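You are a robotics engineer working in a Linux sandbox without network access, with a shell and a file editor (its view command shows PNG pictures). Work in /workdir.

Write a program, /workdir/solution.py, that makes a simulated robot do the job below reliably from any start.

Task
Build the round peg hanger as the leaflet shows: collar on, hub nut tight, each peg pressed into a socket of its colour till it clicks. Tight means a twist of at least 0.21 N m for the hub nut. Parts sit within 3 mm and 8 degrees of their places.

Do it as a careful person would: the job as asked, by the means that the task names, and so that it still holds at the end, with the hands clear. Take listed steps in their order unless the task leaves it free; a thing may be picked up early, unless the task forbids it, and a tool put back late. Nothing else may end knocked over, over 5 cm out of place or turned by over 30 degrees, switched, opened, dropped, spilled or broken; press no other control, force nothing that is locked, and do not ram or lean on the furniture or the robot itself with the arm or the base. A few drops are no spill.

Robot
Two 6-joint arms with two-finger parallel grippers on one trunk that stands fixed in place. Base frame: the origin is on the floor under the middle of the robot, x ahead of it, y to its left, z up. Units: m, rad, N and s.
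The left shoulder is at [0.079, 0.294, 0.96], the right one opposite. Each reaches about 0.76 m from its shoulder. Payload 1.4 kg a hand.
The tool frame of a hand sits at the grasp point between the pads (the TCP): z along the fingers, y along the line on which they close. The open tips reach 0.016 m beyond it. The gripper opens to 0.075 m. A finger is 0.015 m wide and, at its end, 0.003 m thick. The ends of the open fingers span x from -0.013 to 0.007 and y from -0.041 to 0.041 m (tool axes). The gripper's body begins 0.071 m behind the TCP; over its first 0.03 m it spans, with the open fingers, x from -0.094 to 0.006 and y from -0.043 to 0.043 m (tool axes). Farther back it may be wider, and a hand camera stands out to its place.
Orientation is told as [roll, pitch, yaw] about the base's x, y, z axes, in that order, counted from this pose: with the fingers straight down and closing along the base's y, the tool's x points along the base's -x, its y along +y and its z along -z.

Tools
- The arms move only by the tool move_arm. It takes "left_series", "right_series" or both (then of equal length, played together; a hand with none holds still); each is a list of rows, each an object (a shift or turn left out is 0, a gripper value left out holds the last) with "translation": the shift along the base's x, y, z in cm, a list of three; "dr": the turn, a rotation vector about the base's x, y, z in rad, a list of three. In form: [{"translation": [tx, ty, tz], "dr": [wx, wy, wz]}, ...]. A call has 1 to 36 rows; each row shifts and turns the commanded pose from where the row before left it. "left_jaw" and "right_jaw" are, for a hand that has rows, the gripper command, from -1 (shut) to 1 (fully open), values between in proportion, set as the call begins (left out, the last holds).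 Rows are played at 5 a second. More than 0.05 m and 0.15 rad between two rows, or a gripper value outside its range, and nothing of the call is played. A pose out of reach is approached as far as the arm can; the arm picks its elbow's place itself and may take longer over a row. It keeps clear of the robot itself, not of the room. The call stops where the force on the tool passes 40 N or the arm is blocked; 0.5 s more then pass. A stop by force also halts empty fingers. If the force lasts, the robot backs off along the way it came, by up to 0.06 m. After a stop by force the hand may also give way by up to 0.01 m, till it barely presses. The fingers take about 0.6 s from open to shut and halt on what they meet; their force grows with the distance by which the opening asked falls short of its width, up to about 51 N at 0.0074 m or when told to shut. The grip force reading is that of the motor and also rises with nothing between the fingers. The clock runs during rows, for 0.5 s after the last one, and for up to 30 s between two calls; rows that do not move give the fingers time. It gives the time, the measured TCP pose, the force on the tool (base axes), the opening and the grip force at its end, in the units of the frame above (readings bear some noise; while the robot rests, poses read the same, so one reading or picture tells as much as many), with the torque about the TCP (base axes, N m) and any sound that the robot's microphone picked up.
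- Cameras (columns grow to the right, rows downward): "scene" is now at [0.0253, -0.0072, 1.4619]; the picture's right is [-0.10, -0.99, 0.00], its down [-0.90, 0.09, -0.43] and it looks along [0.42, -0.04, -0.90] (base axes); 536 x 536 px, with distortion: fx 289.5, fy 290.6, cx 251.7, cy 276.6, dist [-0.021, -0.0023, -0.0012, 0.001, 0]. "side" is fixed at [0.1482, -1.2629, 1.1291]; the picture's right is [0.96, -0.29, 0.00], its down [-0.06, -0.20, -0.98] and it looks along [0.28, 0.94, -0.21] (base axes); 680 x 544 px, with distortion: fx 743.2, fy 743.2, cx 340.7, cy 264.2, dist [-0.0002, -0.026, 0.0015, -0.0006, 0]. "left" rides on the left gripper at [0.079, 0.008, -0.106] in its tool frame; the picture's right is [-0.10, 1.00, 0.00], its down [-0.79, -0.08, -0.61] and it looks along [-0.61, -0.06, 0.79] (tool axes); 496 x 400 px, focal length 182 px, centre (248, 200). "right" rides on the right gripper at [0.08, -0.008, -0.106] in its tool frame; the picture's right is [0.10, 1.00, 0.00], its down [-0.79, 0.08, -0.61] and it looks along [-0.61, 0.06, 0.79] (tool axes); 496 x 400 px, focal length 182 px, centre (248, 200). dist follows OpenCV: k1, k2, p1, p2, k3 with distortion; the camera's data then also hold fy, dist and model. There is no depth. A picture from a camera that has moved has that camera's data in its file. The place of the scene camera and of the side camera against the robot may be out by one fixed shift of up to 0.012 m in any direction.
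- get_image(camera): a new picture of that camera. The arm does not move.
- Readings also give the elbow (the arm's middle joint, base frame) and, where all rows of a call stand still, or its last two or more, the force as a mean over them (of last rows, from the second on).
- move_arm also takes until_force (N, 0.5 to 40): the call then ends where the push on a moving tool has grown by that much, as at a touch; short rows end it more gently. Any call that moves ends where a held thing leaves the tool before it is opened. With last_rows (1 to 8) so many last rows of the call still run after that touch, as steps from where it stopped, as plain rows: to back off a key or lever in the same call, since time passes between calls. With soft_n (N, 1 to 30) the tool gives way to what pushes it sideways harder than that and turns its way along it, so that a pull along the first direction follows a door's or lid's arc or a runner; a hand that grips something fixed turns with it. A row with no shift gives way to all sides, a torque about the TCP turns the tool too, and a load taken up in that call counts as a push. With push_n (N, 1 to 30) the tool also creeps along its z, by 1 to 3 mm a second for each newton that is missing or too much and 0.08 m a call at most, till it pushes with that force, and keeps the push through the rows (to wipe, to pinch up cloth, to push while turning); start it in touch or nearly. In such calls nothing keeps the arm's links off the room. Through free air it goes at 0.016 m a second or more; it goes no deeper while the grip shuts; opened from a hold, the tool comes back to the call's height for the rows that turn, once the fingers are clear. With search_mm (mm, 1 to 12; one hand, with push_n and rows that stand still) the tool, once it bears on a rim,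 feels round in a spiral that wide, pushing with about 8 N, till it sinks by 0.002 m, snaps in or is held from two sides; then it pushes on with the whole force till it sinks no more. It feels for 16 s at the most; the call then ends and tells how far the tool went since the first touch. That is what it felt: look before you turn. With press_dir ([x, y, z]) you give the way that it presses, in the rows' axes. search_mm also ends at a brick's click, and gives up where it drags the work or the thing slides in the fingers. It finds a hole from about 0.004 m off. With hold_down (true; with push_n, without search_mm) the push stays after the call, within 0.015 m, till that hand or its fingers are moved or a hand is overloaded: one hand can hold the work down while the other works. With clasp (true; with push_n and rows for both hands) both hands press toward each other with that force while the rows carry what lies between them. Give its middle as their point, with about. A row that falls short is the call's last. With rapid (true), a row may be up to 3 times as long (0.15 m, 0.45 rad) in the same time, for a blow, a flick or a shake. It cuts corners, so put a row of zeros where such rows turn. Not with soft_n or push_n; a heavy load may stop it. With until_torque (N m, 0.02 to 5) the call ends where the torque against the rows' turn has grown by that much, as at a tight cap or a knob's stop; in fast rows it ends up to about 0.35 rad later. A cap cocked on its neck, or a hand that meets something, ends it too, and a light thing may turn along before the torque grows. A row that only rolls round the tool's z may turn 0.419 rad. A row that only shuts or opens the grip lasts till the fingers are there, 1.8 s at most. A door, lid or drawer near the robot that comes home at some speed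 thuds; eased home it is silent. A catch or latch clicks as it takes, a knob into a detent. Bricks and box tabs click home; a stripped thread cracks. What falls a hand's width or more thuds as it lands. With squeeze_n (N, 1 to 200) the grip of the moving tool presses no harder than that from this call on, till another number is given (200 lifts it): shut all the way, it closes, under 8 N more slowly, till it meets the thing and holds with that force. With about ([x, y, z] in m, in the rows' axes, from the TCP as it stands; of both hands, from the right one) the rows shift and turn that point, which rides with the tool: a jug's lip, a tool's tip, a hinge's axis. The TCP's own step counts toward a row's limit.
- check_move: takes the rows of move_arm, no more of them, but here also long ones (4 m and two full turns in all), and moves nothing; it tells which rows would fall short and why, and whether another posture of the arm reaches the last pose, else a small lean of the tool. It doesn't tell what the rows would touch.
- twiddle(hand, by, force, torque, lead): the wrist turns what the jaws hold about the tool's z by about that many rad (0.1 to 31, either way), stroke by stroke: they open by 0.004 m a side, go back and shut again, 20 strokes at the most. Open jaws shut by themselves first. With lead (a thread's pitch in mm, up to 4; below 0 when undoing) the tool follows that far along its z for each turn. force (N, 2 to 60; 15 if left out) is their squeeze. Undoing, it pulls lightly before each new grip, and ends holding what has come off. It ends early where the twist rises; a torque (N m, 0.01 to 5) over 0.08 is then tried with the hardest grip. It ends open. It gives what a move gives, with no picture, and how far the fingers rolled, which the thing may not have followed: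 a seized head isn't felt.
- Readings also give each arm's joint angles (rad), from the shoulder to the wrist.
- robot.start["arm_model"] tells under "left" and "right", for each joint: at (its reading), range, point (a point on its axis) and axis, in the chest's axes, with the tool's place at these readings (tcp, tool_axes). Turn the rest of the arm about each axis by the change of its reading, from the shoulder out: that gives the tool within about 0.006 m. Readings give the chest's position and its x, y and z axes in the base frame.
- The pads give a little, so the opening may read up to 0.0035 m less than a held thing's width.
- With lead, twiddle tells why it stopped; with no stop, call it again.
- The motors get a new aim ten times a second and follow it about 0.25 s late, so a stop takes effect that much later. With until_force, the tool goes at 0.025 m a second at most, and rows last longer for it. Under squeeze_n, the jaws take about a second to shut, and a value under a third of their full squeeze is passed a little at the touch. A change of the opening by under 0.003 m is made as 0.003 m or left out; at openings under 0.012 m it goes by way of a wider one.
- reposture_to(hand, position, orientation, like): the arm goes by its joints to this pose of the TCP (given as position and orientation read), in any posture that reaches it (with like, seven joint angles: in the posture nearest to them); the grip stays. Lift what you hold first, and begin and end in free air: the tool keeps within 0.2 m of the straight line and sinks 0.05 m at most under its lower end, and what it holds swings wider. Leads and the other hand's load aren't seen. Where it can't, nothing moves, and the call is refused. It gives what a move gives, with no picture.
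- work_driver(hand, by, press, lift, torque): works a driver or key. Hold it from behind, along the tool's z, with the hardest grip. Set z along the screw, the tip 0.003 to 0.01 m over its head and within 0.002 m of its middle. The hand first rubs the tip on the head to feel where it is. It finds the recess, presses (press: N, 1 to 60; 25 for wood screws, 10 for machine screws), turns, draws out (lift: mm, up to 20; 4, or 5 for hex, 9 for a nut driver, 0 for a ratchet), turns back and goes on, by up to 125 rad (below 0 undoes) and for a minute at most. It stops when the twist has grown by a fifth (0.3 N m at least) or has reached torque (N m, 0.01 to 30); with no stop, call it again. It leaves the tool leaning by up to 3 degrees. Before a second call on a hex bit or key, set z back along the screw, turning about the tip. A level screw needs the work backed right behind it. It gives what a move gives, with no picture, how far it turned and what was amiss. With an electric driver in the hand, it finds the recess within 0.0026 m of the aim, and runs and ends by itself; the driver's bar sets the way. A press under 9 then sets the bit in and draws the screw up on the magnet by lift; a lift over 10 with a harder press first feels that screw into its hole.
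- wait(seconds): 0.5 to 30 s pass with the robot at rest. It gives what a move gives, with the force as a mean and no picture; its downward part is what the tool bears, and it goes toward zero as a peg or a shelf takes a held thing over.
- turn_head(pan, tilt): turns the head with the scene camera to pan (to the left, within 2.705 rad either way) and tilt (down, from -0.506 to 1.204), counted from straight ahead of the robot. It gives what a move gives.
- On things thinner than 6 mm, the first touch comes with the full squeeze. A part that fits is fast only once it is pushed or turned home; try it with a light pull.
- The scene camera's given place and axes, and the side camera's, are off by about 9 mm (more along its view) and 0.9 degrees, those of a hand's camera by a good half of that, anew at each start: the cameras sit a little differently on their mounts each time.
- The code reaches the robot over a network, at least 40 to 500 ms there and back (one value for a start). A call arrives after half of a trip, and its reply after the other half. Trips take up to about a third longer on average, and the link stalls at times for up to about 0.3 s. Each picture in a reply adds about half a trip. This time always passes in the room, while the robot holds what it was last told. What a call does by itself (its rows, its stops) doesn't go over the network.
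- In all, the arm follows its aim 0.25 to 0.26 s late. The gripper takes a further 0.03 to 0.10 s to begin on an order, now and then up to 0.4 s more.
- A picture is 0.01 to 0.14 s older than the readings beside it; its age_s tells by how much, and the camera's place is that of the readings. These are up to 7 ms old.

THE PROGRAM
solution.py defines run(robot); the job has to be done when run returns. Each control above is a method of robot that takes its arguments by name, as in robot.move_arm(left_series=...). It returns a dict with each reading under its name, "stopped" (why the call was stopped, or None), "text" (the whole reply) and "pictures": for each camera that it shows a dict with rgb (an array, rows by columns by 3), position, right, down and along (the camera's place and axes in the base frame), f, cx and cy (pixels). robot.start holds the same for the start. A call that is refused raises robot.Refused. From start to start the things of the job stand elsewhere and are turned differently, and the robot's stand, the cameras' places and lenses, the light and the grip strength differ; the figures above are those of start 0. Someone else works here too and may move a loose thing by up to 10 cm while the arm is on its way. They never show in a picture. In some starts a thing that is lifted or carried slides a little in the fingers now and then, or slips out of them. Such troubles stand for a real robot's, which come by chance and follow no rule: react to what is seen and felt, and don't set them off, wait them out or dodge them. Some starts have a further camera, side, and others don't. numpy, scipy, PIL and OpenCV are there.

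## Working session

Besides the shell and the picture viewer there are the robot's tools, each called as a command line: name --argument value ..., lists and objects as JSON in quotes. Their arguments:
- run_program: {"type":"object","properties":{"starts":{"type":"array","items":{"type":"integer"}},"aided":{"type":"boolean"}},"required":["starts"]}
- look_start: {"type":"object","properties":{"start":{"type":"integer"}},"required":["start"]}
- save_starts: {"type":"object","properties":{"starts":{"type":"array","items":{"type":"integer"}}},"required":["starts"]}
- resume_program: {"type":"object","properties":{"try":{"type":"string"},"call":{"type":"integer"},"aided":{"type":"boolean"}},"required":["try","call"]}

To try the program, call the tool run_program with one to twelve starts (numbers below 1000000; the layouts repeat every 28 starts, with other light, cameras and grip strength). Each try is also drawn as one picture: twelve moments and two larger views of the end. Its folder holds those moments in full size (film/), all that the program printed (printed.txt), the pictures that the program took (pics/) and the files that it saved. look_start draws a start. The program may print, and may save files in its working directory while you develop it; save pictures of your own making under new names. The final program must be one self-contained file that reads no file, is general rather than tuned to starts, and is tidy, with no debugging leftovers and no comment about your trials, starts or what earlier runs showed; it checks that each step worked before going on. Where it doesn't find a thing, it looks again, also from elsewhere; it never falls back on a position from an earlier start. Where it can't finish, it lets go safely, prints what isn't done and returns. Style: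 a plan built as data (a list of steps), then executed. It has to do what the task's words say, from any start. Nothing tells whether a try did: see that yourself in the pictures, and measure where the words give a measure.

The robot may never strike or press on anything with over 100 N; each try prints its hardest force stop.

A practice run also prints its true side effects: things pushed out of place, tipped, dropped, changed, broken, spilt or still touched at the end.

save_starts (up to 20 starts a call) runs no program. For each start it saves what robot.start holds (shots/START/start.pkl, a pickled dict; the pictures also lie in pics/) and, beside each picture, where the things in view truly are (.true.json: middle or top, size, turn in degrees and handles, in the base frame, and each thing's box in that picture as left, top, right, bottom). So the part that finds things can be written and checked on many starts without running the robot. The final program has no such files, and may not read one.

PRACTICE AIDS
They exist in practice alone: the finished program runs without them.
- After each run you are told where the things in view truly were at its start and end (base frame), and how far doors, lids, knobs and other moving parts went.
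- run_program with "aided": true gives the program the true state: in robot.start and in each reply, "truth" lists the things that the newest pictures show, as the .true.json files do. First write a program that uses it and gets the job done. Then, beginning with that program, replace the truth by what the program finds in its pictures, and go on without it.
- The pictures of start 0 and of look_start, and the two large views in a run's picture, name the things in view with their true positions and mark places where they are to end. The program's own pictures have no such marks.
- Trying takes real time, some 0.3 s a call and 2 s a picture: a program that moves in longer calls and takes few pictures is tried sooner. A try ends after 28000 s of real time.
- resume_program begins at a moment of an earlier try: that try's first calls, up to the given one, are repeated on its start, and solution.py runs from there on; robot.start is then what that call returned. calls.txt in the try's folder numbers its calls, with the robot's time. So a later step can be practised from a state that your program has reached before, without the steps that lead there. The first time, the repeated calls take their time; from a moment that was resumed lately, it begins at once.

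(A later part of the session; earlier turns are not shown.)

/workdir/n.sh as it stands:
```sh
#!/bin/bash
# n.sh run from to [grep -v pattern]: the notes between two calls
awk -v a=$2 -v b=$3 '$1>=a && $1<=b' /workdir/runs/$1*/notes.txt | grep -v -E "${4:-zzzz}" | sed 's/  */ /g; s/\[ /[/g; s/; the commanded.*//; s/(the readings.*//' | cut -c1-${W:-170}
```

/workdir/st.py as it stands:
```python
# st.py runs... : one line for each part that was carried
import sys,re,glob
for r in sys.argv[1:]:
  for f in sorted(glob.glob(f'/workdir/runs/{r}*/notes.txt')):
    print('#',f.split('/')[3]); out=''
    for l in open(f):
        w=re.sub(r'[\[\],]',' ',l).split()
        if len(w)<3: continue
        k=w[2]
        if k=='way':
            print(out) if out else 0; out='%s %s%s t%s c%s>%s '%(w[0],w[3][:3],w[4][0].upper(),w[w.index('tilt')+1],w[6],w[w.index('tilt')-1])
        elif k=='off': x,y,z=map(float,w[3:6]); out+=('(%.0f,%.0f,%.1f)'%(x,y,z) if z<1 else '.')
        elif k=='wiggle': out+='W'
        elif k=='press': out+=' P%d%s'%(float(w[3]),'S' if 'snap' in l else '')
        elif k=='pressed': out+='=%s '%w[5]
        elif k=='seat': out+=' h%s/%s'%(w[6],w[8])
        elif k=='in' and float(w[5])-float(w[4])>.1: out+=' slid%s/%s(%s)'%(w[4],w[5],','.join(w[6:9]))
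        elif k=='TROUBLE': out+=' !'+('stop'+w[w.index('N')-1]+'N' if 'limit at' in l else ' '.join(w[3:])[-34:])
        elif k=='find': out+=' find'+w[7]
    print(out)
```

run_program --starts '[658,686,714,667,695,657,648,644,665,646,653,669]' --aided true

```text
start 658: the program ran to its end; ended at 1083 s after 681 calls; force stops 0; side effects: none; picture: runs/029_start658/film.png
truly, at the start (base frame, m): hub collar middle [0.215, 0.125, 0.756], turned 95.0 degrees; hub nut middle [0.288, -0.439, 0.752], turned -163.0 degrees; hanger peg middle [0.265, 0.172, 0.785], turned -90.0 degrees; hanger peg middle [0.265, -0.327, 0.785], turned -90.0 degrees; hanger peg middle [0.345, 0.282, 0.785], turned -90.0 degrees; hanger peg middle [0.265, 0.227, 0.785], turned -90.0 degrees; hanger peg middle [0.265, -0.382, 0.785], turned -90.0 degrees; hanger peg middle [0.345, 0.172, 0.785], turned -90.0 degrees; hanger peg middle [0.265, 0.282, 0.785], turned -90.0 degrees; hanger peg middle [0.265, -0.272, 0.785], turned -90.0 degrees; hanger peg middle [0.345, -0.327, 0.785], turned -90.0 degrees; hanger peg middle [0.345, 0.227, 0.785], turned -90.0 degrees; hanger peg middle [0.345, -0.382, 0.785], turned -90.0 degrees; hanger peg middle [0.345, -0.272, 0.785], turned -90.0 degrees; large hanger peg middle [0.425, 0.172, 0.792], turned -90.0 degrees; large hanger peg middle [0.425, 0.227, 0.792], turned -90.0 degrees
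truly, at the end (base frame, m): hub collar middle [0.353, -0.049, 0.768], turned -133.0 degrees; hub nut middle [0.352, -0.049, 0.784], turned -171.0 degrees; hanger peg middle [0.358, -0.177, 0.789], turned -88.0 degrees; hanger peg middle [0.244, -0.117, 0.789], turned -88.0 degrees; hanger peg middle [0.239, 0.011, 0.789], turned 92.0 degrees; hanger peg middle [0.347, 0.079, 0.789], turned -88.0 degrees; hanger peg middle [0.421, -0.157, 0.789], turned -88.0 degrees; hanger peg middle [0.412, 0.065, 0.789], turned -88.0 degrees; hanger peg middle [0.225, -0.054, 0.789], turned 92.0 degrees; hanger peg middle [0.284, 0.059, 0.789], turned -88.0 degrees; hanger peg middle [0.466, -0.108, 0.789], turned -88.0 degrees; hanger peg middle [0.48, -0.043, 0.789], turned -87.0 degrees; hanger peg middle [0.46, 0.02, 0.789], turned -88.0 degrees; hanger peg middle [0.293, -0.162, 0.789], turned -88.0 degrees; large hanger peg middle [0.349, 0.019, 0.797], turned -88.0 degrees; large hanger peg middle [0.41, -0.012, 0.797], turned -88.0 degrees
The hanger is built.
calls 681 sim s 1082.5 real s 1751

start 686: the program ran to its end; ended at 1297 s after 675 calls; force stops 0; side effects: none; picture: runs/029_start686/film.png
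truly, at the start (base frame, m): hub collar middle [0.215, 0.125, 0.756], turned 95.0 degrees; hub nut middle [0.288, -0.439, 0.752], turned -163.0 degrees; hanger peg middle [0.265, 0.172, 0.785], turned -90.0 degrees; hanger peg middle [0.265, -0.327, 0.785], turned -90.0 degrees; hanger peg middle [0.345, 0.282, 0.785], turned -90.0 degrees; hanger peg middle [0.265, 0.227, 0.785], turned -90.0 degrees; hanger peg middle [0.265, -0.382, 0.785], turned -90.0 degrees; hanger peg middle [0.345, 0.172, 0.785], turned -90.0 degrees; hanger peg middle [0.265, 0.282, 0.785], turned -90.0 degrees; hanger peg middle [0.265, -0.272, 0.785], turned -90.0 degrees; hanger peg middle [0.345, -0.327, 0.785], turned -90.0 degrees; hanger peg middle [0.345, 0.227, 0.785], turned -90.0 degrees; hanger peg middle [0.345, -0.382, 0.785], turned -90.0 degrees; hanger peg middle [0.345, -0.272, 0.785], turned -90.0 degrees; large hanger peg middle [0.425, 0.172, 0.792], turned -90.0 degrees; large hanger peg middle [0.425, 0.227, 0.792], turned -90.0 degrees
truly, at the end (base frame, m): hub collar middle [0.353, -0.051, 0.768], turned -134.0 degrees; hub nut middle [0.353, -0.051, 0.784], turned -12.0 degrees; hanger peg middle [0.355, -0.179, 0.789], turned -89.0 degrees; hanger peg middle [0.287, 0.059, 0.789], turned -89.0 degrees; hanger peg middle [0.414, 0.061, 0.789], turned -89.0 degrees; hanger peg middle [0.35, 0.077, 0.789], turned -89.0 degrees; hanger peg middle [0.419, -0.161, 0.789], turned -89.0 degrees; hanger peg middle [0.241, 0.011, 0.789], turned -89.0 degrees; hanger peg middle [0.225, -0.053, 0.789], turned 91.0 degrees; hanger peg middle [0.243, -0.117, 0.789], turned -89.0 degrees; hanger peg middle [0.465, -0.113, 0.789], turned -89.0 degrees; hanger peg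 middle [0.481, -0.049, 0.789], turned -90.0 degrees; hanger peg middle [0.462, 0.015, 0.789], turned -89.0 degrees; hanger peg middle [0.291, -0.163, 0.789], turned -89.0 degrees; large hanger peg middle [0.293, -0.018, 0.797], turned -89.0 degrees; large hanger peg middle [0.411, -0.016, 0.797], turned -89.0 degrees
The hanger is built.
calls 675 sim s 1296.8 real s 2035

start 714: the program ran to its end; ended at 991 s after 660 calls; force stops 0; side effects: none; picture: runs/029_start714/film.png
truly, at the start (base frame, m): hub collar middle [0.215, 0.125, 0.756], turned 95.0 degrees; hub nut middle [0.288, -0.439, 0.752], turned -163.0 degrees; hanger peg middle [0.265, 0.172, 0.785], turned -90.0 degrees; hanger peg middle [0.265, -0.327, 0.785], turned -90.0 degrees; hanger peg middle [0.345, 0.282, 0.785], turned -90.0 degrees; hanger peg middle [0.265, 0.227, 0.785], turned -90.0 degrees; hanger peg middle [0.265, -0.382, 0.785], turned -90.0 degrees; hanger peg middle [0.345, 0.172, 0.785], turned -90.0 degrees; hanger peg middle [0.265, 0.282, 0.785], turned -90.0 degrees; hanger peg middle [0.265, -0.272, 0.785], turned -90.0 degrees; hanger peg middle [0.345, -0.327, 0.785], turned -90.0 degrees; hanger peg middle [0.345, 0.227, 0.785], turned -90.0 degrees; hanger peg middle [0.345, -0.382, 0.785], turned -90.0 degrees; hanger peg middle [0.345, -0.272, 0.785], turned -90.0 degrees; large hanger peg middle [0.425, 0.172, 0.792], turned -90.0 degrees; large hanger peg middle [0.425, 0.227, 0.792], turned -90.0 degrees
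truly, at the end (base frame, m): hub collar middle [0.351, -0.051, 0.768], turned -134.0 degrees; hub nut middle [0.351, -0.051, 0.784], turned 0.0 degrees; hanger peg middle [0.353, -0.179, 0.789], turned -89.0 degrees; hanger peg middle [0.286, 0.059, 0.789], turned -89.0 degrees; hanger peg middle [0.414, 0.061, 0.789], turned -89.0 degrees; hanger peg middle [0.35, 0.077, 0.789], turned -90.0 degrees; hanger peg middle [0.416, -0.161, 0.789], turned -89.0 degrees; hanger peg middle [0.24, 0.012, 0.79], turned -90.0 degrees; hanger peg middle [0.223, -0.052, 0.789], turned 91.0 degrees; hanger peg middle [0.241, -0.116, 0.789], turned -89.0 degrees; hanger peg middle [0.463, -0.114, 0.789], turned -89.0 degrees; hanger peg middle [0.479, -0.049, 0.789], turned -89.0 degrees; hanger peg middle [0.461, 0.014, 0.789], turned -90.0 degrees; hanger peg middle [0.288, -0.162, 0.789], turned -89.0 degrees; large hanger peg middle [0.35, 0.017, 0.797], turned -89.0 degrees; large hanger peg middle [0.41, -0.016, 0.797], turned -90.0 degrees
The hanger is built.
calls 660 sim s 991.2 real s 1568

start 667: the program ran to its end; ended at 1013 s after 728 calls; force stops 0; side effects: none; picture: runs/029_start667/film.png
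truly, at the start (base frame, m): hub collar middle [0.544, 0.079, 0.756], turned -65.0 degrees; hub nut middle [0.462, -0.472, 0.756], turned 2.0 degrees; hanger peg middle [0.465, 0.122, 0.785], turned -90.0 degrees; hanger peg middle [0.465, -0.377, 0.785], turned -90.0 degrees; hanger peg middle [0.545, 0.232, 0.785], turned -90.0 degrees; hanger peg middle [0.465, 0.177, 0.785], turned -90.0 degrees; hanger peg middle [0.465, -0.432, 0.785], turned -90.0 degrees; hanger peg middle [0.545, 0.122, 0.785], turned -90.0 degrees; hanger peg middle [0.465, 0.232, 0.785], turned -90.0 degrees; hanger peg middle [0.465, -0.322, 0.785], turned -90.0 degrees; hanger peg middle [0.545, -0.377, 0.785], turned -90.0 degrees; hanger peg middle [0.545, 0.177, 0.785], turned -90.0 degrees; hanger peg middle [0.545, -0.432, 0.785], turned -90.0 degrees; hanger peg middle [0.545, -0.322, 0.785], turned -90.0 degrees; large hanger peg middle [0.625, 0.122, 0.792], turned -90.0 degrees; large hanger peg middle [0.625, 0.177, 0.792], turned -90.0 degrees
truly, at the end (base frame, m): hub collar middle [0.524, -0.102, 0.768], turned -105.0 degrees; hub nut middle [0.524, -0.102, 0.784], turned -4.0 degrees; hanger peg middle [0.652, -0.103, 0.789], turned -90.0 degrees; hanger peg middle [0.413, -0.164, 0.789], turned -91.0 degrees; hanger peg middle [0.59, 0.008, 0.789], turned -91.0 degrees; hanger peg middle [0.523, -0.229, 0.789], turned -91.0 degrees; hanger peg middle [0.462, 0.01, 0.789], turned -90.0 degrees; hanger peg middle [0.414, -0.036, 0.789], turned -90.0 degrees; hanger peg middle [0.396, -0.1, 0.789], turned -91.0 degrees; hanger peg middle [0.587, -0.213, 0.789], turned -91.0 degrees; hanger peg middle [0.634, -0.167, 0.789], turned -90.0 degrees; hanger peg middle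 [0.526, 0.027, 0.789], turned -91.0 degrees; hanger peg middle [0.636, -0.039, 0.789], turned -91.0 degrees; hanger peg middle [0.459, -0.212, 0.789], turned -91.0 degrees; large hanger peg middle [0.465, -0.135, 0.797], turned -91.0 degrees; large hanger peg middle [0.525, -0.034, 0.797], turned -91.0 degrees
The hanger is built.
calls 728 sim s 1013.3 real s 1693

start 695: the program ran to its end; ended at 1111 s after 699 calls; force stops 0; side effects: none; picture: runs/029_start695/film.png
truly, at the start (base frame, m): hub collar middle [0.544, 0.079, 0.756], turned -65.0 degrees; hub nut middle [0.462, -0.472, 0.756], turned 2.0 degrees; hanger peg middle [0.465, 0.122, 0.785], turned -90.0 degrees; hanger peg middle [0.465, -0.377, 0.785], turned -90.0 degrees; hanger peg middle [0.545, 0.232, 0.785], turned -90.0 degrees; hanger peg middle [0.465, 0.177, 0.785], turned -90.0 degrees; hanger peg middle [0.465, -0.432, 0.785], turned -90.0 degrees; hanger peg middle [0.545, 0.122, 0.785], turned -90.0 degrees; hanger peg middle [0.465, 0.232, 0.785], turned -90.0 degrees; hanger peg middle [0.465, -0.322, 0.785], turned -90.0 degrees; hanger peg middle [0.545, -0.377, 0.785], turned -90.0 degrees; hanger peg middle [0.545, 0.177, 0.785], turned -90.0 degrees; hanger peg middle [0.545, -0.432, 0.785], turned -90.0 degrees; hanger peg middle [0.545, -0.322, 0.785], turned -90.0 degrees; large hanger peg middle [0.625, 0.122, 0.792], turned -90.0 degrees; large hanger peg middle [0.625, 0.177, 0.792], turned -90.0 degrees
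truly, at the end (base frame, m): hub collar middle [0.525, -0.102, 0.768], turned -104.0 degrees; hub nut middle [0.525, -0.102, 0.784], turned -11.0 degrees; hanger peg middle [0.653, -0.103, 0.789], turned -90.0 degrees; hanger peg middle [0.414, -0.165, 0.789], turned -90.0 degrees; hanger peg middle [0.59, 0.008, 0.789], turned -90.0 degrees; hanger peg middle [0.524, -0.23, 0.789], turned -91.0 degrees; hanger peg middle [0.462, 0.009, 0.789], turned -91.0 degrees; hanger peg middle [0.414, -0.037, 0.789], turned -91.0 degrees; hanger peg middle [0.397, -0.101, 0.789], turned -90.0 degrees; hanger peg middle [0.588, -0.214, 0.789], turned -91.0 degrees; hanger peg middle [0.635, -0.167, 0.789], turned -90.0 degrees; hanger peg middle [0.526, 0.026, 0.789], turned -91.0 degrees; hanger peg middle [0.636, -0.039, 0.789], turned -91.0 degrees; hanger peg middle [0.46, -0.213, 0.789], turned -91.0 degrees; large hanger peg middle [0.466, -0.136, 0.797], turned -92.0 degrees; large hanger peg middle [0.525, -0.034, 0.797], turned -90.0 degrees
The hanger is built.
calls 699 sim s 1110.4 real s 1865

start 657: the program ran to its end; ended at 1069 s after 655 calls; force stops 0; side effects: none; picture: runs/029_start657/film.png
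truly, at the start (base frame, m): hub collar middle [0.311, 0.048, 0.756], turned -42.0 degrees; hub nut middle [0.304, -0.506, 0.756], turned 131.0 degrees; hanger peg middle [0.365, 0.072, 0.785], turned -90.0 degrees; hanger peg middle [0.365, -0.427, 0.785], turned -90.0 degrees; hanger peg middle [0.445, 0.182, 0.785], turned -90.0 degrees; hanger peg middle [0.365, 0.127, 0.785], turned -90.0 degrees; hanger peg middle [0.365, -0.482, 0.785], turned -90.0 degrees; hanger peg middle [0.445, 0.072, 0.785], turned -90.0 degrees; hanger peg middle [0.365, 0.182, 0.785], turned -90.0 degrees; hanger peg middle [0.365, -0.372, 0.785], turned -90.0 degrees; hanger peg middle [0.445, -0.427, 0.785], turned -90.0 degrees; hanger peg middle [0.445, 0.127, 0.785], turned -90.0 degrees; hanger peg middle [0.445, -0.482, 0.785], turned -90.0 degrees; hanger peg middle [0.445, -0.372, 0.785], turned -90.0 degrees; large hanger peg middle [0.525, 0.072, 0.792], turned -90.0 degrees; large hanger peg middle [0.525, 0.127, 0.792], turned -90.0 degrees
truly, at the end (base frame, m): hub collar middle [0.438, -0.151, 0.768], turned -73.0 degrees; hub nut middle [0.438, -0.15, 0.784], turned -99.0 degrees; hanger peg middle [0.31, -0.151, 0.789], turned -89.0 degrees; hanger peg middle [0.374, -0.04, 0.789], turned -90.0 degrees; hanger peg middle [0.327, -0.087, 0.789], turned -90.0 degrees; hanger peg middle [0.439, -0.278, 0.789], turned -89.0 degrees; hanger peg middle [0.503, -0.261, 0.789], turned -89.0 degrees; hanger peg middle [0.502, -0.039, 0.789], turned -90.0 degrees; hanger peg middle [0.437, -0.022, 0.789], turned -89.0 degrees; hanger peg middle [0.549, -0.086, 0.789], turned -89.0 degrees; hanger peg middle [0.375, -0.262, 0.789], turned -88.0 degrees; hanger peg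 middle [0.566, -0.15, 0.789], turned -89.0 degrees; hanger peg middle [0.328, -0.215, 0.79], turned -89.0 degrees; hanger peg middle [0.549, -0.214, 0.789], turned -89.0 degrees; large hanger peg middle [0.497, -0.184, 0.797], turned -89.0 degrees; large hanger peg middle [0.379, -0.117, 0.797], turned -90.0 degrees
The hanger is built.
calls 655 sim s 1068.6 real s 1828

start 648: the program ran to its end; ended at 663 s after 392 calls; force stops 0; side effects: hanger frame tipped; hanger frame on the floor; hanger peg13 is still touched; hanger peg16 is still touched; picture: runs/029_start648/film.png
truly, at the start (base frame, m): hub collar middle [0.428, 0.168, 0.756], turned -90.0 degrees; hub nut middle [0.42, -0.286, 0.756], turned -115.0 degrees; hanger peg middle [0.465, 0.222, 0.785], turned -90.0 degrees; hanger peg middle [0.465, -0.277, 0.785], turned -90.0 degrees; hanger peg middle [0.545, 0.332, 0.785], turned -90.0 degrees; hanger peg middle [0.465, 0.277, 0.785], turned -90.0 degrees; hanger peg middle [0.465, -0.332, 0.785], turned -90.0 degrees; hanger peg middle [0.545, 0.222, 0.785], turned -90.0 degrees; hanger peg middle [0.465, 0.332, 0.785], turned -90.0 degrees; hanger peg middle [0.465, -0.222, 0.785], turned -90.0 degrees; hanger peg middle [0.545, -0.277, 0.785], turned -90.0 degrees; hanger peg middle [0.545, 0.277, 0.785], turned -90.0 degrees; hanger peg middle [0.545, -0.332, 0.785], turned -90.0 degrees; hanger peg middle [0.545, -0.222, 0.785], turned -90.0 degrees; large hanger peg middle [0.625, 0.222, 0.792], turned -90.0 degrees; large hanger peg middle [0.625, 0.277, 0.792], turned -90.0 degrees
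truly, at the end (base frame, m): hub collar middle [0.088, 0.168, 0.118], turned -35.0 degrees; hub nut middle [0.081, 0.156, 0.111], turned -48.0 degrees; hanger peg middle [0.472, 0.215, 0.786], turned -96.0 degrees; hanger peg middle [0.465, -0.277, 0.785], turned -90.0 degrees; hanger peg middle [0.545, 0.332, 0.785], turned -90.0 degrees; hanger peg middle [0.465, 0.277, 0.785], turned -90.0 degrees; hanger peg middle [0.465, -0.332, 0.785], turned -90.0 degrees; hanger peg middle [0.545, 0.222, 0.785], turned -90.0 degrees; hanger peg middle [0.465, 0.332, 0.785], turned -90.0 degrees; hanger peg middle [0.465, -0.222, 0.785], turned -90.0 degrees; hanger peg middle [0.545, -0.277, 0.785], turned -90.0 degrees; hanger peg middle [0.545, 0.277, 0.785], turned -90.0 degrees; hanger peg middle [0.545, -0.332, 0.785], turned -90.0 degrees; hanger peg middle [0.545, -0.222, 0.785], turned -90.0 degrees; large hanger peg middle [0.424, -0.15, 0.918], turned -150.0 degrees; large hanger peg middle [0.625, 0.277, 0.792], turned -90.0 degrees
Not done: white peg 2, white peg 3, white peg 4, white peg 5, white peg 6, red peg 1, red peg 2, red peg 3, red peg 4, yellow peg 1, yellow peg 2, yellow peg 3, yellow peg 4, blue peg 1, blue peg 2, blue peg 3, blue peg 4, hands clear
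calls 392 sim s 662.9 real s 1165

start 644: the program ran to its end; ended at 1043 s after 691 calls; force stops 1, the hardest at 40 N; side effects: none; picture: runs/029_start644/film.png
truly, at the start (base frame, m): hub collar middle [0.459, 0.07, 0.756], turned 108.0 degrees; hub nut middle [0.595, -0.477, 0.756], turned 36.0 degrees; hanger peg middle [0.465, 0.122, 0.785], turned -90.0 degrees; hanger peg middle [0.465, -0.377, 0.785], turned -90.0 degrees; hanger peg middle [0.545, 0.232, 0.785], turned -90.0 degrees; hanger peg middle [0.465, 0.177, 0.785], turned -90.0 degrees; hanger peg middle [0.465, -0.432, 0.785], turned -90.0 degrees; hanger peg middle [0.545, 0.122, 0.785], turned -90.0 degrees; hanger peg middle [0.465, 0.232, 0.785], turned -90.0 degrees; hanger peg middle [0.465, -0.322, 0.785], turned -90.0 degrees; hanger peg middle [0.545, -0.377, 0.785], turned -90.0 degrees; hanger peg middle [0.545, 0.177, 0.785], turned -90.0 degrees; hanger peg middle [0.545, -0.432, 0.785], turned -90.0 degrees; hanger peg middle [0.545, -0.322, 0.785], turned -90.0 degrees; large hanger peg middle [0.625, 0.122, 0.792], turned -90.0 degrees; large hanger peg middle [0.625, 0.177, 0.792], turned -90.0 degrees
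truly, at the end (base frame, m): hub collar middle [0.523, -0.099, 0.768], turned 8.0 degrees; hub nut middle [0.523, -0.098, 0.784], turned -18.0 degrees; hanger peg middle [0.651, -0.097, 0.789], turned -88.0 degrees; hanger peg middle [0.458, 0.012, 0.789], turned -90.0 degrees; hanger peg middle [0.411, -0.035, 0.789], turned -90.0 degrees; hanger peg middle [0.524, -0.226, 0.789], turned -89.0 degrees; hanger peg middle [0.412, -0.163, 0.789], turned -89.0 degrees; hanger peg middle [0.586, 0.013, 0.789], turned -90.0 degrees; hanger peg middle [0.395, -0.099, 0.789], turned -90.0 degrees; hanger peg middle [0.588, -0.209, 0.789], turned -90.0 degrees; hanger peg middle [0.46, -0.21, 0.789], turned -90.0 degrees; hanger peg middle [0.522, 0.03, 0.789], turned -90.0 degrees; hanger peg middle [0.633, -0.033, 0.789], turned -90.0 degrees; hanger peg middle [0.634, -0.161, 0.789], turned -90.0 degrees; large hanger peg middle [0.464, -0.133, 0.797], turned -89.0 degrees; large hanger peg middle [0.522, -0.03, 0.797], turned -90.0 degrees
The hanger is built.
calls 691 sim s 1042.5 real s 1754

start 665: the program ran to its end; ended at 1054 s after 652 calls; force stops 1, the hardest at 40 N; side effects: none; picture: runs/029_start665/film.png
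truly, at the start (base frame, m): hub collar middle [0.228, 0.018, 0.756], turned -90.0 degrees; hub nut middle [0.181, -0.353, 0.752], turned -88.0 degrees; hanger peg middle [0.265, 0.072, 0.785], turned -90.0 degrees; hanger peg middle [0.265, -0.427, 0.785], turned -90.0 degrees; hanger peg middle [0.345, 0.182, 0.785], turned -90.0 degrees; hanger peg middle [0.265, 0.127, 0.785], turned -90.0 degrees; hanger peg middle [0.265, -0.482, 0.785], turned -90.0 degrees; hanger peg middle [0.345, 0.072, 0.785], turned -90.0 degrees; hanger peg middle [0.265, 0.182, 0.785], turned -90.0 degrees; hanger peg middle [0.265, -0.372, 0.785], turned -90.0 degrees; hanger peg middle [0.345, -0.427, 0.785], turned -90.0 degrees; hanger peg middle [0.345, 0.127, 0.785], turned -90.0 degrees; hanger peg middle [0.345, -0.482, 0.785], turned -90.0 degrees; hanger peg middle [0.345, -0.372, 0.785], turned -90.0 degrees; large hanger peg middle [0.425, 0.072, 0.792], turned -90.0 degrees; large hanger peg middle [0.425, 0.127, 0.792], turned -90.0 degrees
truly, at the end (base frame, m): hub collar middle [0.352, -0.151, 0.768], turned 51.0 degrees; hub nut middle [0.352, -0.151, 0.784], turned -147.0 degrees; hanger peg middle [0.224, -0.154, 0.789], turned -88.0 degrees; hanger peg middle [0.243, -0.218, 0.789], turned -88.0 degrees; hanger peg middle [0.413, -0.038, 0.789], turned -88.0 degrees; hanger peg middle [0.356, -0.278, 0.789], turned -88.0 degrees; hanger peg middle [0.461, -0.083, 0.789], turned -88.0 degrees; hanger peg middle [0.465, -0.211, 0.789], turned -88.0 degrees; hanger peg middle [0.349, -0.023, 0.789], turned -88.0 degrees; hanger peg middle [0.285, -0.041, 0.789], turned -88.0 degrees; hanger peg middle [0.292, -0.263, 0.789], turned -87.0 degrees; hanger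 peg middle [0.48, -0.147, 0.789], turned -88.0 degrees; hanger peg middle [0.42, -0.259, 0.789], turned -88.0 degrees; hanger peg middle [0.24, -0.09, 0.789], turned -88.0 degrees; large hanger peg middle [0.412, -0.183, 0.797], turned -88.0 degrees; large hanger peg middle [0.41, -0.115, 0.797], turned -88.0 degrees
The hanger is built.
calls 652 sim s 1053.7 real s 1655

start 646: the program ran to its end; ended at 960 s after 674 calls; force stops 0; side effects: none; picture: runs/029_start646/film.png
truly, at the start (base frame, m): hub collar middle [0.37, 0.222, 0.756], turned 69.0 degrees; hub nut middle [0.467, -0.164, 0.756], turned 89.0 degrees; hanger peg middle [0.415, 0.222, 0.785], turned -90.0 degrees; hanger peg middle [0.415, -0.277, 0.785], turned -90.0 degrees; hanger peg middle [0.495, 0.332, 0.785], turned -90.0 degrees; hanger peg middle [0.415, 0.277, 0.785], turned -90.0 degrees; hanger peg middle [0.415, -0.332, 0.785], turned -90.0 degrees; hanger peg middle [0.495, 0.222, 0.785], turned -90.0 degrees; hanger peg middle [0.415, 0.332, 0.785], turned -90.0 degrees; hanger peg middle [0.415, -0.222, 0.785], turned -90.0 degrees; hanger peg middle [0.495, -0.277, 0.785], turned -90.0 degrees; hanger peg middle [0.495, 0.277, 0.785], turned -90.0 degrees; hanger peg middle [0.495, -0.332, 0.785], turned -90.0 degrees; hanger peg middle [0.495, -0.222, 0.785], turned -90.0 degrees; large hanger peg middle [0.575, 0.222, 0.792], turned -90.0 degrees; large hanger peg middle [0.575, 0.277, 0.792], turned -90.0 degrees
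truly, at the end (base frame, m): hub collar middle [0.475, -0.002, 0.768], turned -19.0 degrees; hub nut middle [0.475, -0.002, 0.784], turned 21.0 degrees; hanger peg middle [0.474, 0.126, 0.789], turned -89.0 degrees; hanger peg middle [0.364, -0.066, 0.789], turned -90.0 degrees; hanger peg middle [0.364, 0.062, 0.789], turned -90.0 degrees; hanger peg middle [0.347, -0.002, 0.789], turned -90.0 degrees; hanger peg middle [0.539, -0.112, 0.789], turned -90.0 degrees; hanger peg middle [0.538, 0.109, 0.789], turned -90.0 degrees; hanger peg middle [0.603, -0.001, 0.789], turned -89.0 degrees; hanger peg middle [0.586, 0.063, 0.789], turned -90.0 degrees; hanger peg middle [0.586, -0.065, 0.789], turned -90.0 degrees; hanger peg middle [0.475, -0.13, 0.789], turned -89.0 degrees; hanger peg middle [0.41, 0.109, 0.789], turned -90.0 degrees; hanger peg middle [0.411, -0.113, 0.789], turned -90.0 degrees; large hanger peg middle [0.475, 0.066, 0.797], turned -90.0 degrees; large hanger peg middle [0.416, -0.036, 0.797], turned -90.0 degrees
The hanger is built.
calls 674 sim s 959.8 real s 1610

start 653: the program ran to its end; ended at 1012 s after 742 calls; force stops 0; side effects: none; picture: runs/029_start653/film.png
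truly, at the start (base frame, m): hub collar middle [0.574, 0.171, 0.756], turned -157.0 degrees; hub nut middle [0.32, -0.296, 0.754], turned -92.0 degrees; hanger peg middle [0.415, 0.222, 0.785], turned -90.0 degrees; hanger peg middle [0.415, -0.277, 0.785], turned -90.0 degrees; hanger peg middle [0.495, 0.332, 0.785], turned -90.0 degrees; hanger peg middle [0.415, 0.277, 0.785], turned -90.0 degrees; hanger peg middle [0.415, -0.332, 0.785], turned -90.0 degrees; hanger peg middle [0.495, 0.222, 0.785], turned -90.0 degrees; hanger peg middle [0.415, 0.332, 0.785], turned -90.0 degrees; hanger peg middle [0.415, -0.222, 0.785], turned -90.0 degrees; hanger peg middle [0.495, -0.277, 0.785], turned -90.0 degrees; hanger peg middle [0.495, 0.277, 0.785], turned -90.0 degrees; hanger peg middle [0.495, -0.332, 0.785], turned -90.0 degrees; hanger peg middle [0.495, -0.222, 0.785], turned -90.0 degrees; large hanger peg middle [0.575, 0.222, 0.792], turned -90.0 degrees; large hanger peg middle [0.575, 0.277, 0.792], turned -90.0 degrees
truly, at the end (base frame, m): hub collar middle [0.477, -0.001, 0.768], turned 62.0 degrees; hub nut middle [0.477, -0.001, 0.784], turned -35.0 degrees; hanger peg middle [0.478, 0.127, 0.789], turned -91.0 degrees; hanger peg middle [0.414, 0.11, 0.79], turned -90.0 degrees; hanger peg middle [0.542, 0.109, 0.789], turned -91.0 degrees; hanger peg middle [0.349, 0.0, 0.789], turned -91.0 degrees; hanger peg middle [0.366, -0.064, 0.789], turned -89.0 degrees; hanger peg middle [0.366, 0.064, 0.789], turned -91.0 degrees; hanger peg middle [0.605, -0.002, 0.789], turned -90.0 degrees; hanger peg middle [0.54, -0.113, 0.79], turned -90.0 degrees; hanger peg middle [0.587, -0.066, 0.789], turned -90.0 degrees; hanger peg middle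 [0.476, -0.129, 0.789], turned -91.0 degrees; hanger peg middle [0.588, 0.062, 0.789], turned -91.0 degrees; hanger peg middle [0.412, -0.112, 0.789], turned -91.0 degrees; large hanger peg middle [0.478, 0.067, 0.797], turned -91.0 degrees; large hanger peg middle [0.418, -0.035, 0.797], turned -91.0 degrees
The hanger is built.
calls 742 sim s 1012.3 real s 1658

start 669: the program ran to its end; ended at 1032 s after 714 calls; force stops 0; side effects: none; picture: runs/029_start669/film.png
truly, at the start (base frame, m): hub collar middle [0.278, 0.018, 0.756], turned -90.0 degrees; hub nut middle [0.229, -0.327, 0.751], turned -77.0 degrees; hanger peg middle [0.315, 0.072, 0.785], turned -90.0 degrees; hanger peg middle [0.315, -0.427, 0.785], turned -90.0 degrees; hanger peg middle [0.395, 0.182, 0.785], turned -90.0 degrees; hanger peg middle [0.315, 0.127, 0.785], turned -90.0 degrees; hanger peg middle [0.315, -0.482, 0.785], turned -90.0 degrees; hanger peg middle [0.395, 0.072, 0.785], turned -90.0 degrees; hanger peg middle [0.315, 0.182, 0.785], turned -90.0 degrees; hanger peg middle [0.315, -0.372, 0.785], turned -90.0 degrees; hanger peg middle [0.395, -0.427, 0.785], turned -90.0 degrees; hanger peg middle [0.395, 0.127, 0.785], turned -90.0 degrees; hanger peg middle [0.395, -0.482, 0.785], turned -90.0 degrees; hanger peg middle [0.395, -0.372, 0.785], turned -90.0 degrees; large hanger peg middle [0.475, 0.072, 0.792], turned -90.0 degrees; large hanger peg middle [0.475, 0.127, 0.792], turned -90.0 degrees
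truly, at the end (base frame, m): hub collar middle [0.393, -0.151, 0.768], turned 52.0 degrees; hub nut middle [0.393, -0.151, 0.784], turned -145.0 degrees; hanger peg middle [0.265, -0.156, 0.789], turned -89.0 degrees; hanger peg middle [0.325, -0.043, 0.789], turned -88.0 degrees; hanger peg middle [0.28, -0.091, 0.789], turned -89.0 degrees; hanger peg middle [0.398, -0.279, 0.789], turned -88.0 degrees; hanger peg middle [0.501, -0.083, 0.789], turned -88.0 degrees; hanger peg middle [0.506, -0.211, 0.789], turned -89.0 degrees; hanger peg middle [0.388, -0.023, 0.789], turned -89.0 degrees; hanger peg middle [0.284, -0.219, 0.789], turned 92.0 degrees; hanger peg middle [0.452, -0.038, 0.789], turned -88.0 degrees; hanger peg middle [0.521, -0.146, 0.789], turned -89.0 degrees; hanger peg middle [0.461, -0.259, 0.789], turned -88.0 degrees; hanger peg middle [0.333, -0.264, 0.789], turned -88.0 degrees; large hanger peg middle [0.453, -0.183, 0.797], turned -88.0 degrees; large hanger peg middle [0.39, -0.083, 0.797], turned -89.0 degrees
The hanger is built.
calls 714 sim s 1031.6 real s 1730
```

```bash
cd /workdir && python3 st.py 029_start648 | cut -c1-900; ./n.sh 029_start648 225 392 "nudge| look " | head -75
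```

```text
# 029_start648
 find0.89 find0.89
15 colL t30 c2.0>0 ..(2,-1,0.9)(0,-1,0.9)(-1,1,-3.7) P3(-0,1,-31.2)=0.3  h-0.8/0.42 find0.91 find0.94
49 nutR t30 c1.0>1 ....(0,-0,-2.6)W(0,0,-8.2) P3(0,0,-8.2)=0.3  h1.0/0.58
260 whiR t40 c0.5>19 ..(-0,-0,-1.1) P14S h2.4/0.47
283 whiL t35 c0.5>14 (0,2,0.1)... P14(3,-4,0.3)=10.3 ...(-2,1,-4.1) P14(-3,1,-17.5)=-7.5  ! camera does not make out the work
329 whiL t32 c0.0>15  ! camera does not make out the work
334 whiL t32 c0.0>16  ! camera does not make out the work
339 whiL t32 c0.0>17  ! camera does not make out the work
344 whiL t32 c2.9>14  ! camera does not make out the work
349 whiL t32 c5.0>15  ! camera does not make out the work ! camera does not make out the work ! camera does not make out the work ! camera does not make out the work ! camera does not make out the work ! camera does not make out the work ! camera does not make out the work
225 420 turn 0.01 twist 0.01
226 421 turn -0.12 twist 0.00
227 422 turn -0.25 twist 0.00
228 423 turn -0.38 twist 0.03
229 424 turn -0.51 twist 0.02
230 425 turn -0.64 twist 0.04
231 426 turn -0.77 twist 0.00
232 427 turn -0.90 twist -0.04
233 428 turn -1.03 twist 0.03
234 430 turn -1.16 twist 0.00
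235 430 turn -1.28 twist 0.03
236 432 turn -1.41 twist 0.16
237 432 turn -1.54 twist 0.33
239 434 turn -1.67 twist 0.49
245 444 stroke z 27.64 width 26.5
246 445 turn 0.40 twist 0.40
248 447 turn 0.27 twist 0.48
253 450 slide [-6.6 -2.3 -0. ]
257 456 slide [-3. -1.7 -0. ]
260 464 head [311 113] [402 198] wheel [-8.8 1.1 -38.5]
260 464 == white peg 1
260 464 way white right cost 0.5 [85. -222. 12.] to wheel 19 tilt 40 hold [-2.3 0. 58.1]
267 475 grip width 16.4 [-1.1 0.7 0.2 0.3 -6.3 0.7]
272 483 in hand 0.39 0.23 [-1. 0. 0.] near [-0. -0.2 0. ]
274 485 off [0.4 -0.6 3.7] lean [0.2 0.1]
276 487 off [1.1 0.4 3.6] lean [0.1 -0.2]
278 489 off [-0.4 -0.3 -1.1] lean [0.3 -0.2]
280 494 reply move_arm {'heard': 'snap'}
280 494 press 14.0 snap [4.2, 3.2, 3.1]
283 496 seat white 19 high 2.4 fit 0.47
283 496 == white peg 2
283 496 way white left cost 0.5 [85. 222. 12.] to wheel 14 tilt 35 hold [-2.5 0. 58.3]
292 514 grip width 16.0 [0.4 -1.8 -0.8 9.9 1.6 0.2]
297 522 in hand 0.43 0.25 [-0.5 -0. -15. ] near [0. 1.2 -0. ]
299 524 off [0.4 1.6 0.1] lean [0.2 -0.1]
301 526 off [1.4 1. 2.3] lean [-0.5 -1. ]
303 528 off [1.3 -0.7 2.5] lean [-0.6 -0.6]
305 530 off [0.9 -0.7 2.4] lean [-0.5 -0.6]
307 535 press 14.0 [-12.0, 6.2, 1.5]
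308 535 off [2.6 -4. 0.3] lean [-1.1 0.4]
308 535 pressed [2.6 -4. 10.3]
310 536 in hand 0.41 0.38 [0. -0. -20.] near [0. 0. -0.]
312 539 off [1.7 -1.3 11.3] lean [-0.4 0.3]
314 540 off [4.5 -2.7 11.8] lean [-0.9 0.6]
316 542 in hand 0.25 0.19 [-9.3 -7.3 20. ] near [0. 0. 0.]
318 544 off [1.1 -1. 4.3] lean [0.1 0.3]
320 547 off [-1.7 0.8 -4.1] lean [0.9 -0.2]
322 551 press 14.0 [-4.1, 2.8, 1.2]
323 551 off [-3.4 1.3 -17.5] lean [0.6 -0.4]
323 551 pressed [-3.4 1.3 -7.5]
325 553 in hand 0.21 0.23 [0.5 0. -230. ] near [0. 0. 0.]
327 556 TROUBLE the left camera does not make out the work
329 562 way white left cost 0.0 [35.9 -0.9 59.7] to wheel 15 tilt 32 hold [-1.4 0.9 69.7]
332 565 TROUBLE the left camera does not make out the work
334 569 way white left cost 0.0 [35.9 -0.9 59.7] to wheel 16 tilt 32 hold [-1.4 0.9 69.7]
337 572 TROUBLE the left camera does not make out the work
339 576 way white left cost 0.0 [35.9 -0.9 59.7] to wheel 17 tilt 32 hold [-1.4 0.9 69.7]
342 579 TROUBLE the left camera does not make out the work
344 583 way white left cost 2.9 [35.9 -0.9 59.7] to wheel 14 tilt 32 hold [-1.4 0.9 69.7]
347 586 TROUBLE the left camera does not make out the work
349 590 way white left cost 5.0 [35.9 -0.9 59.7] to wheel 15 tilt 32 hold [-1.4 0.9 69.7]
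352 594 TROUBLE the left camera does not make out the work
352 594 == letting go
357 601 TROUBLE the left camera does not make out the work
364 612 TROUBLE the left camera does not make out the work
370 626 reply move_arm {'heard': 'thud'}
371 626 TROUBLE the left camera does not make out the work
378 637 TROUBLE the left camera does not make out the work
385 650 TROUBLE the left camera does not make out the work
392 663 TROUBLE the left camera does not make out the work
```

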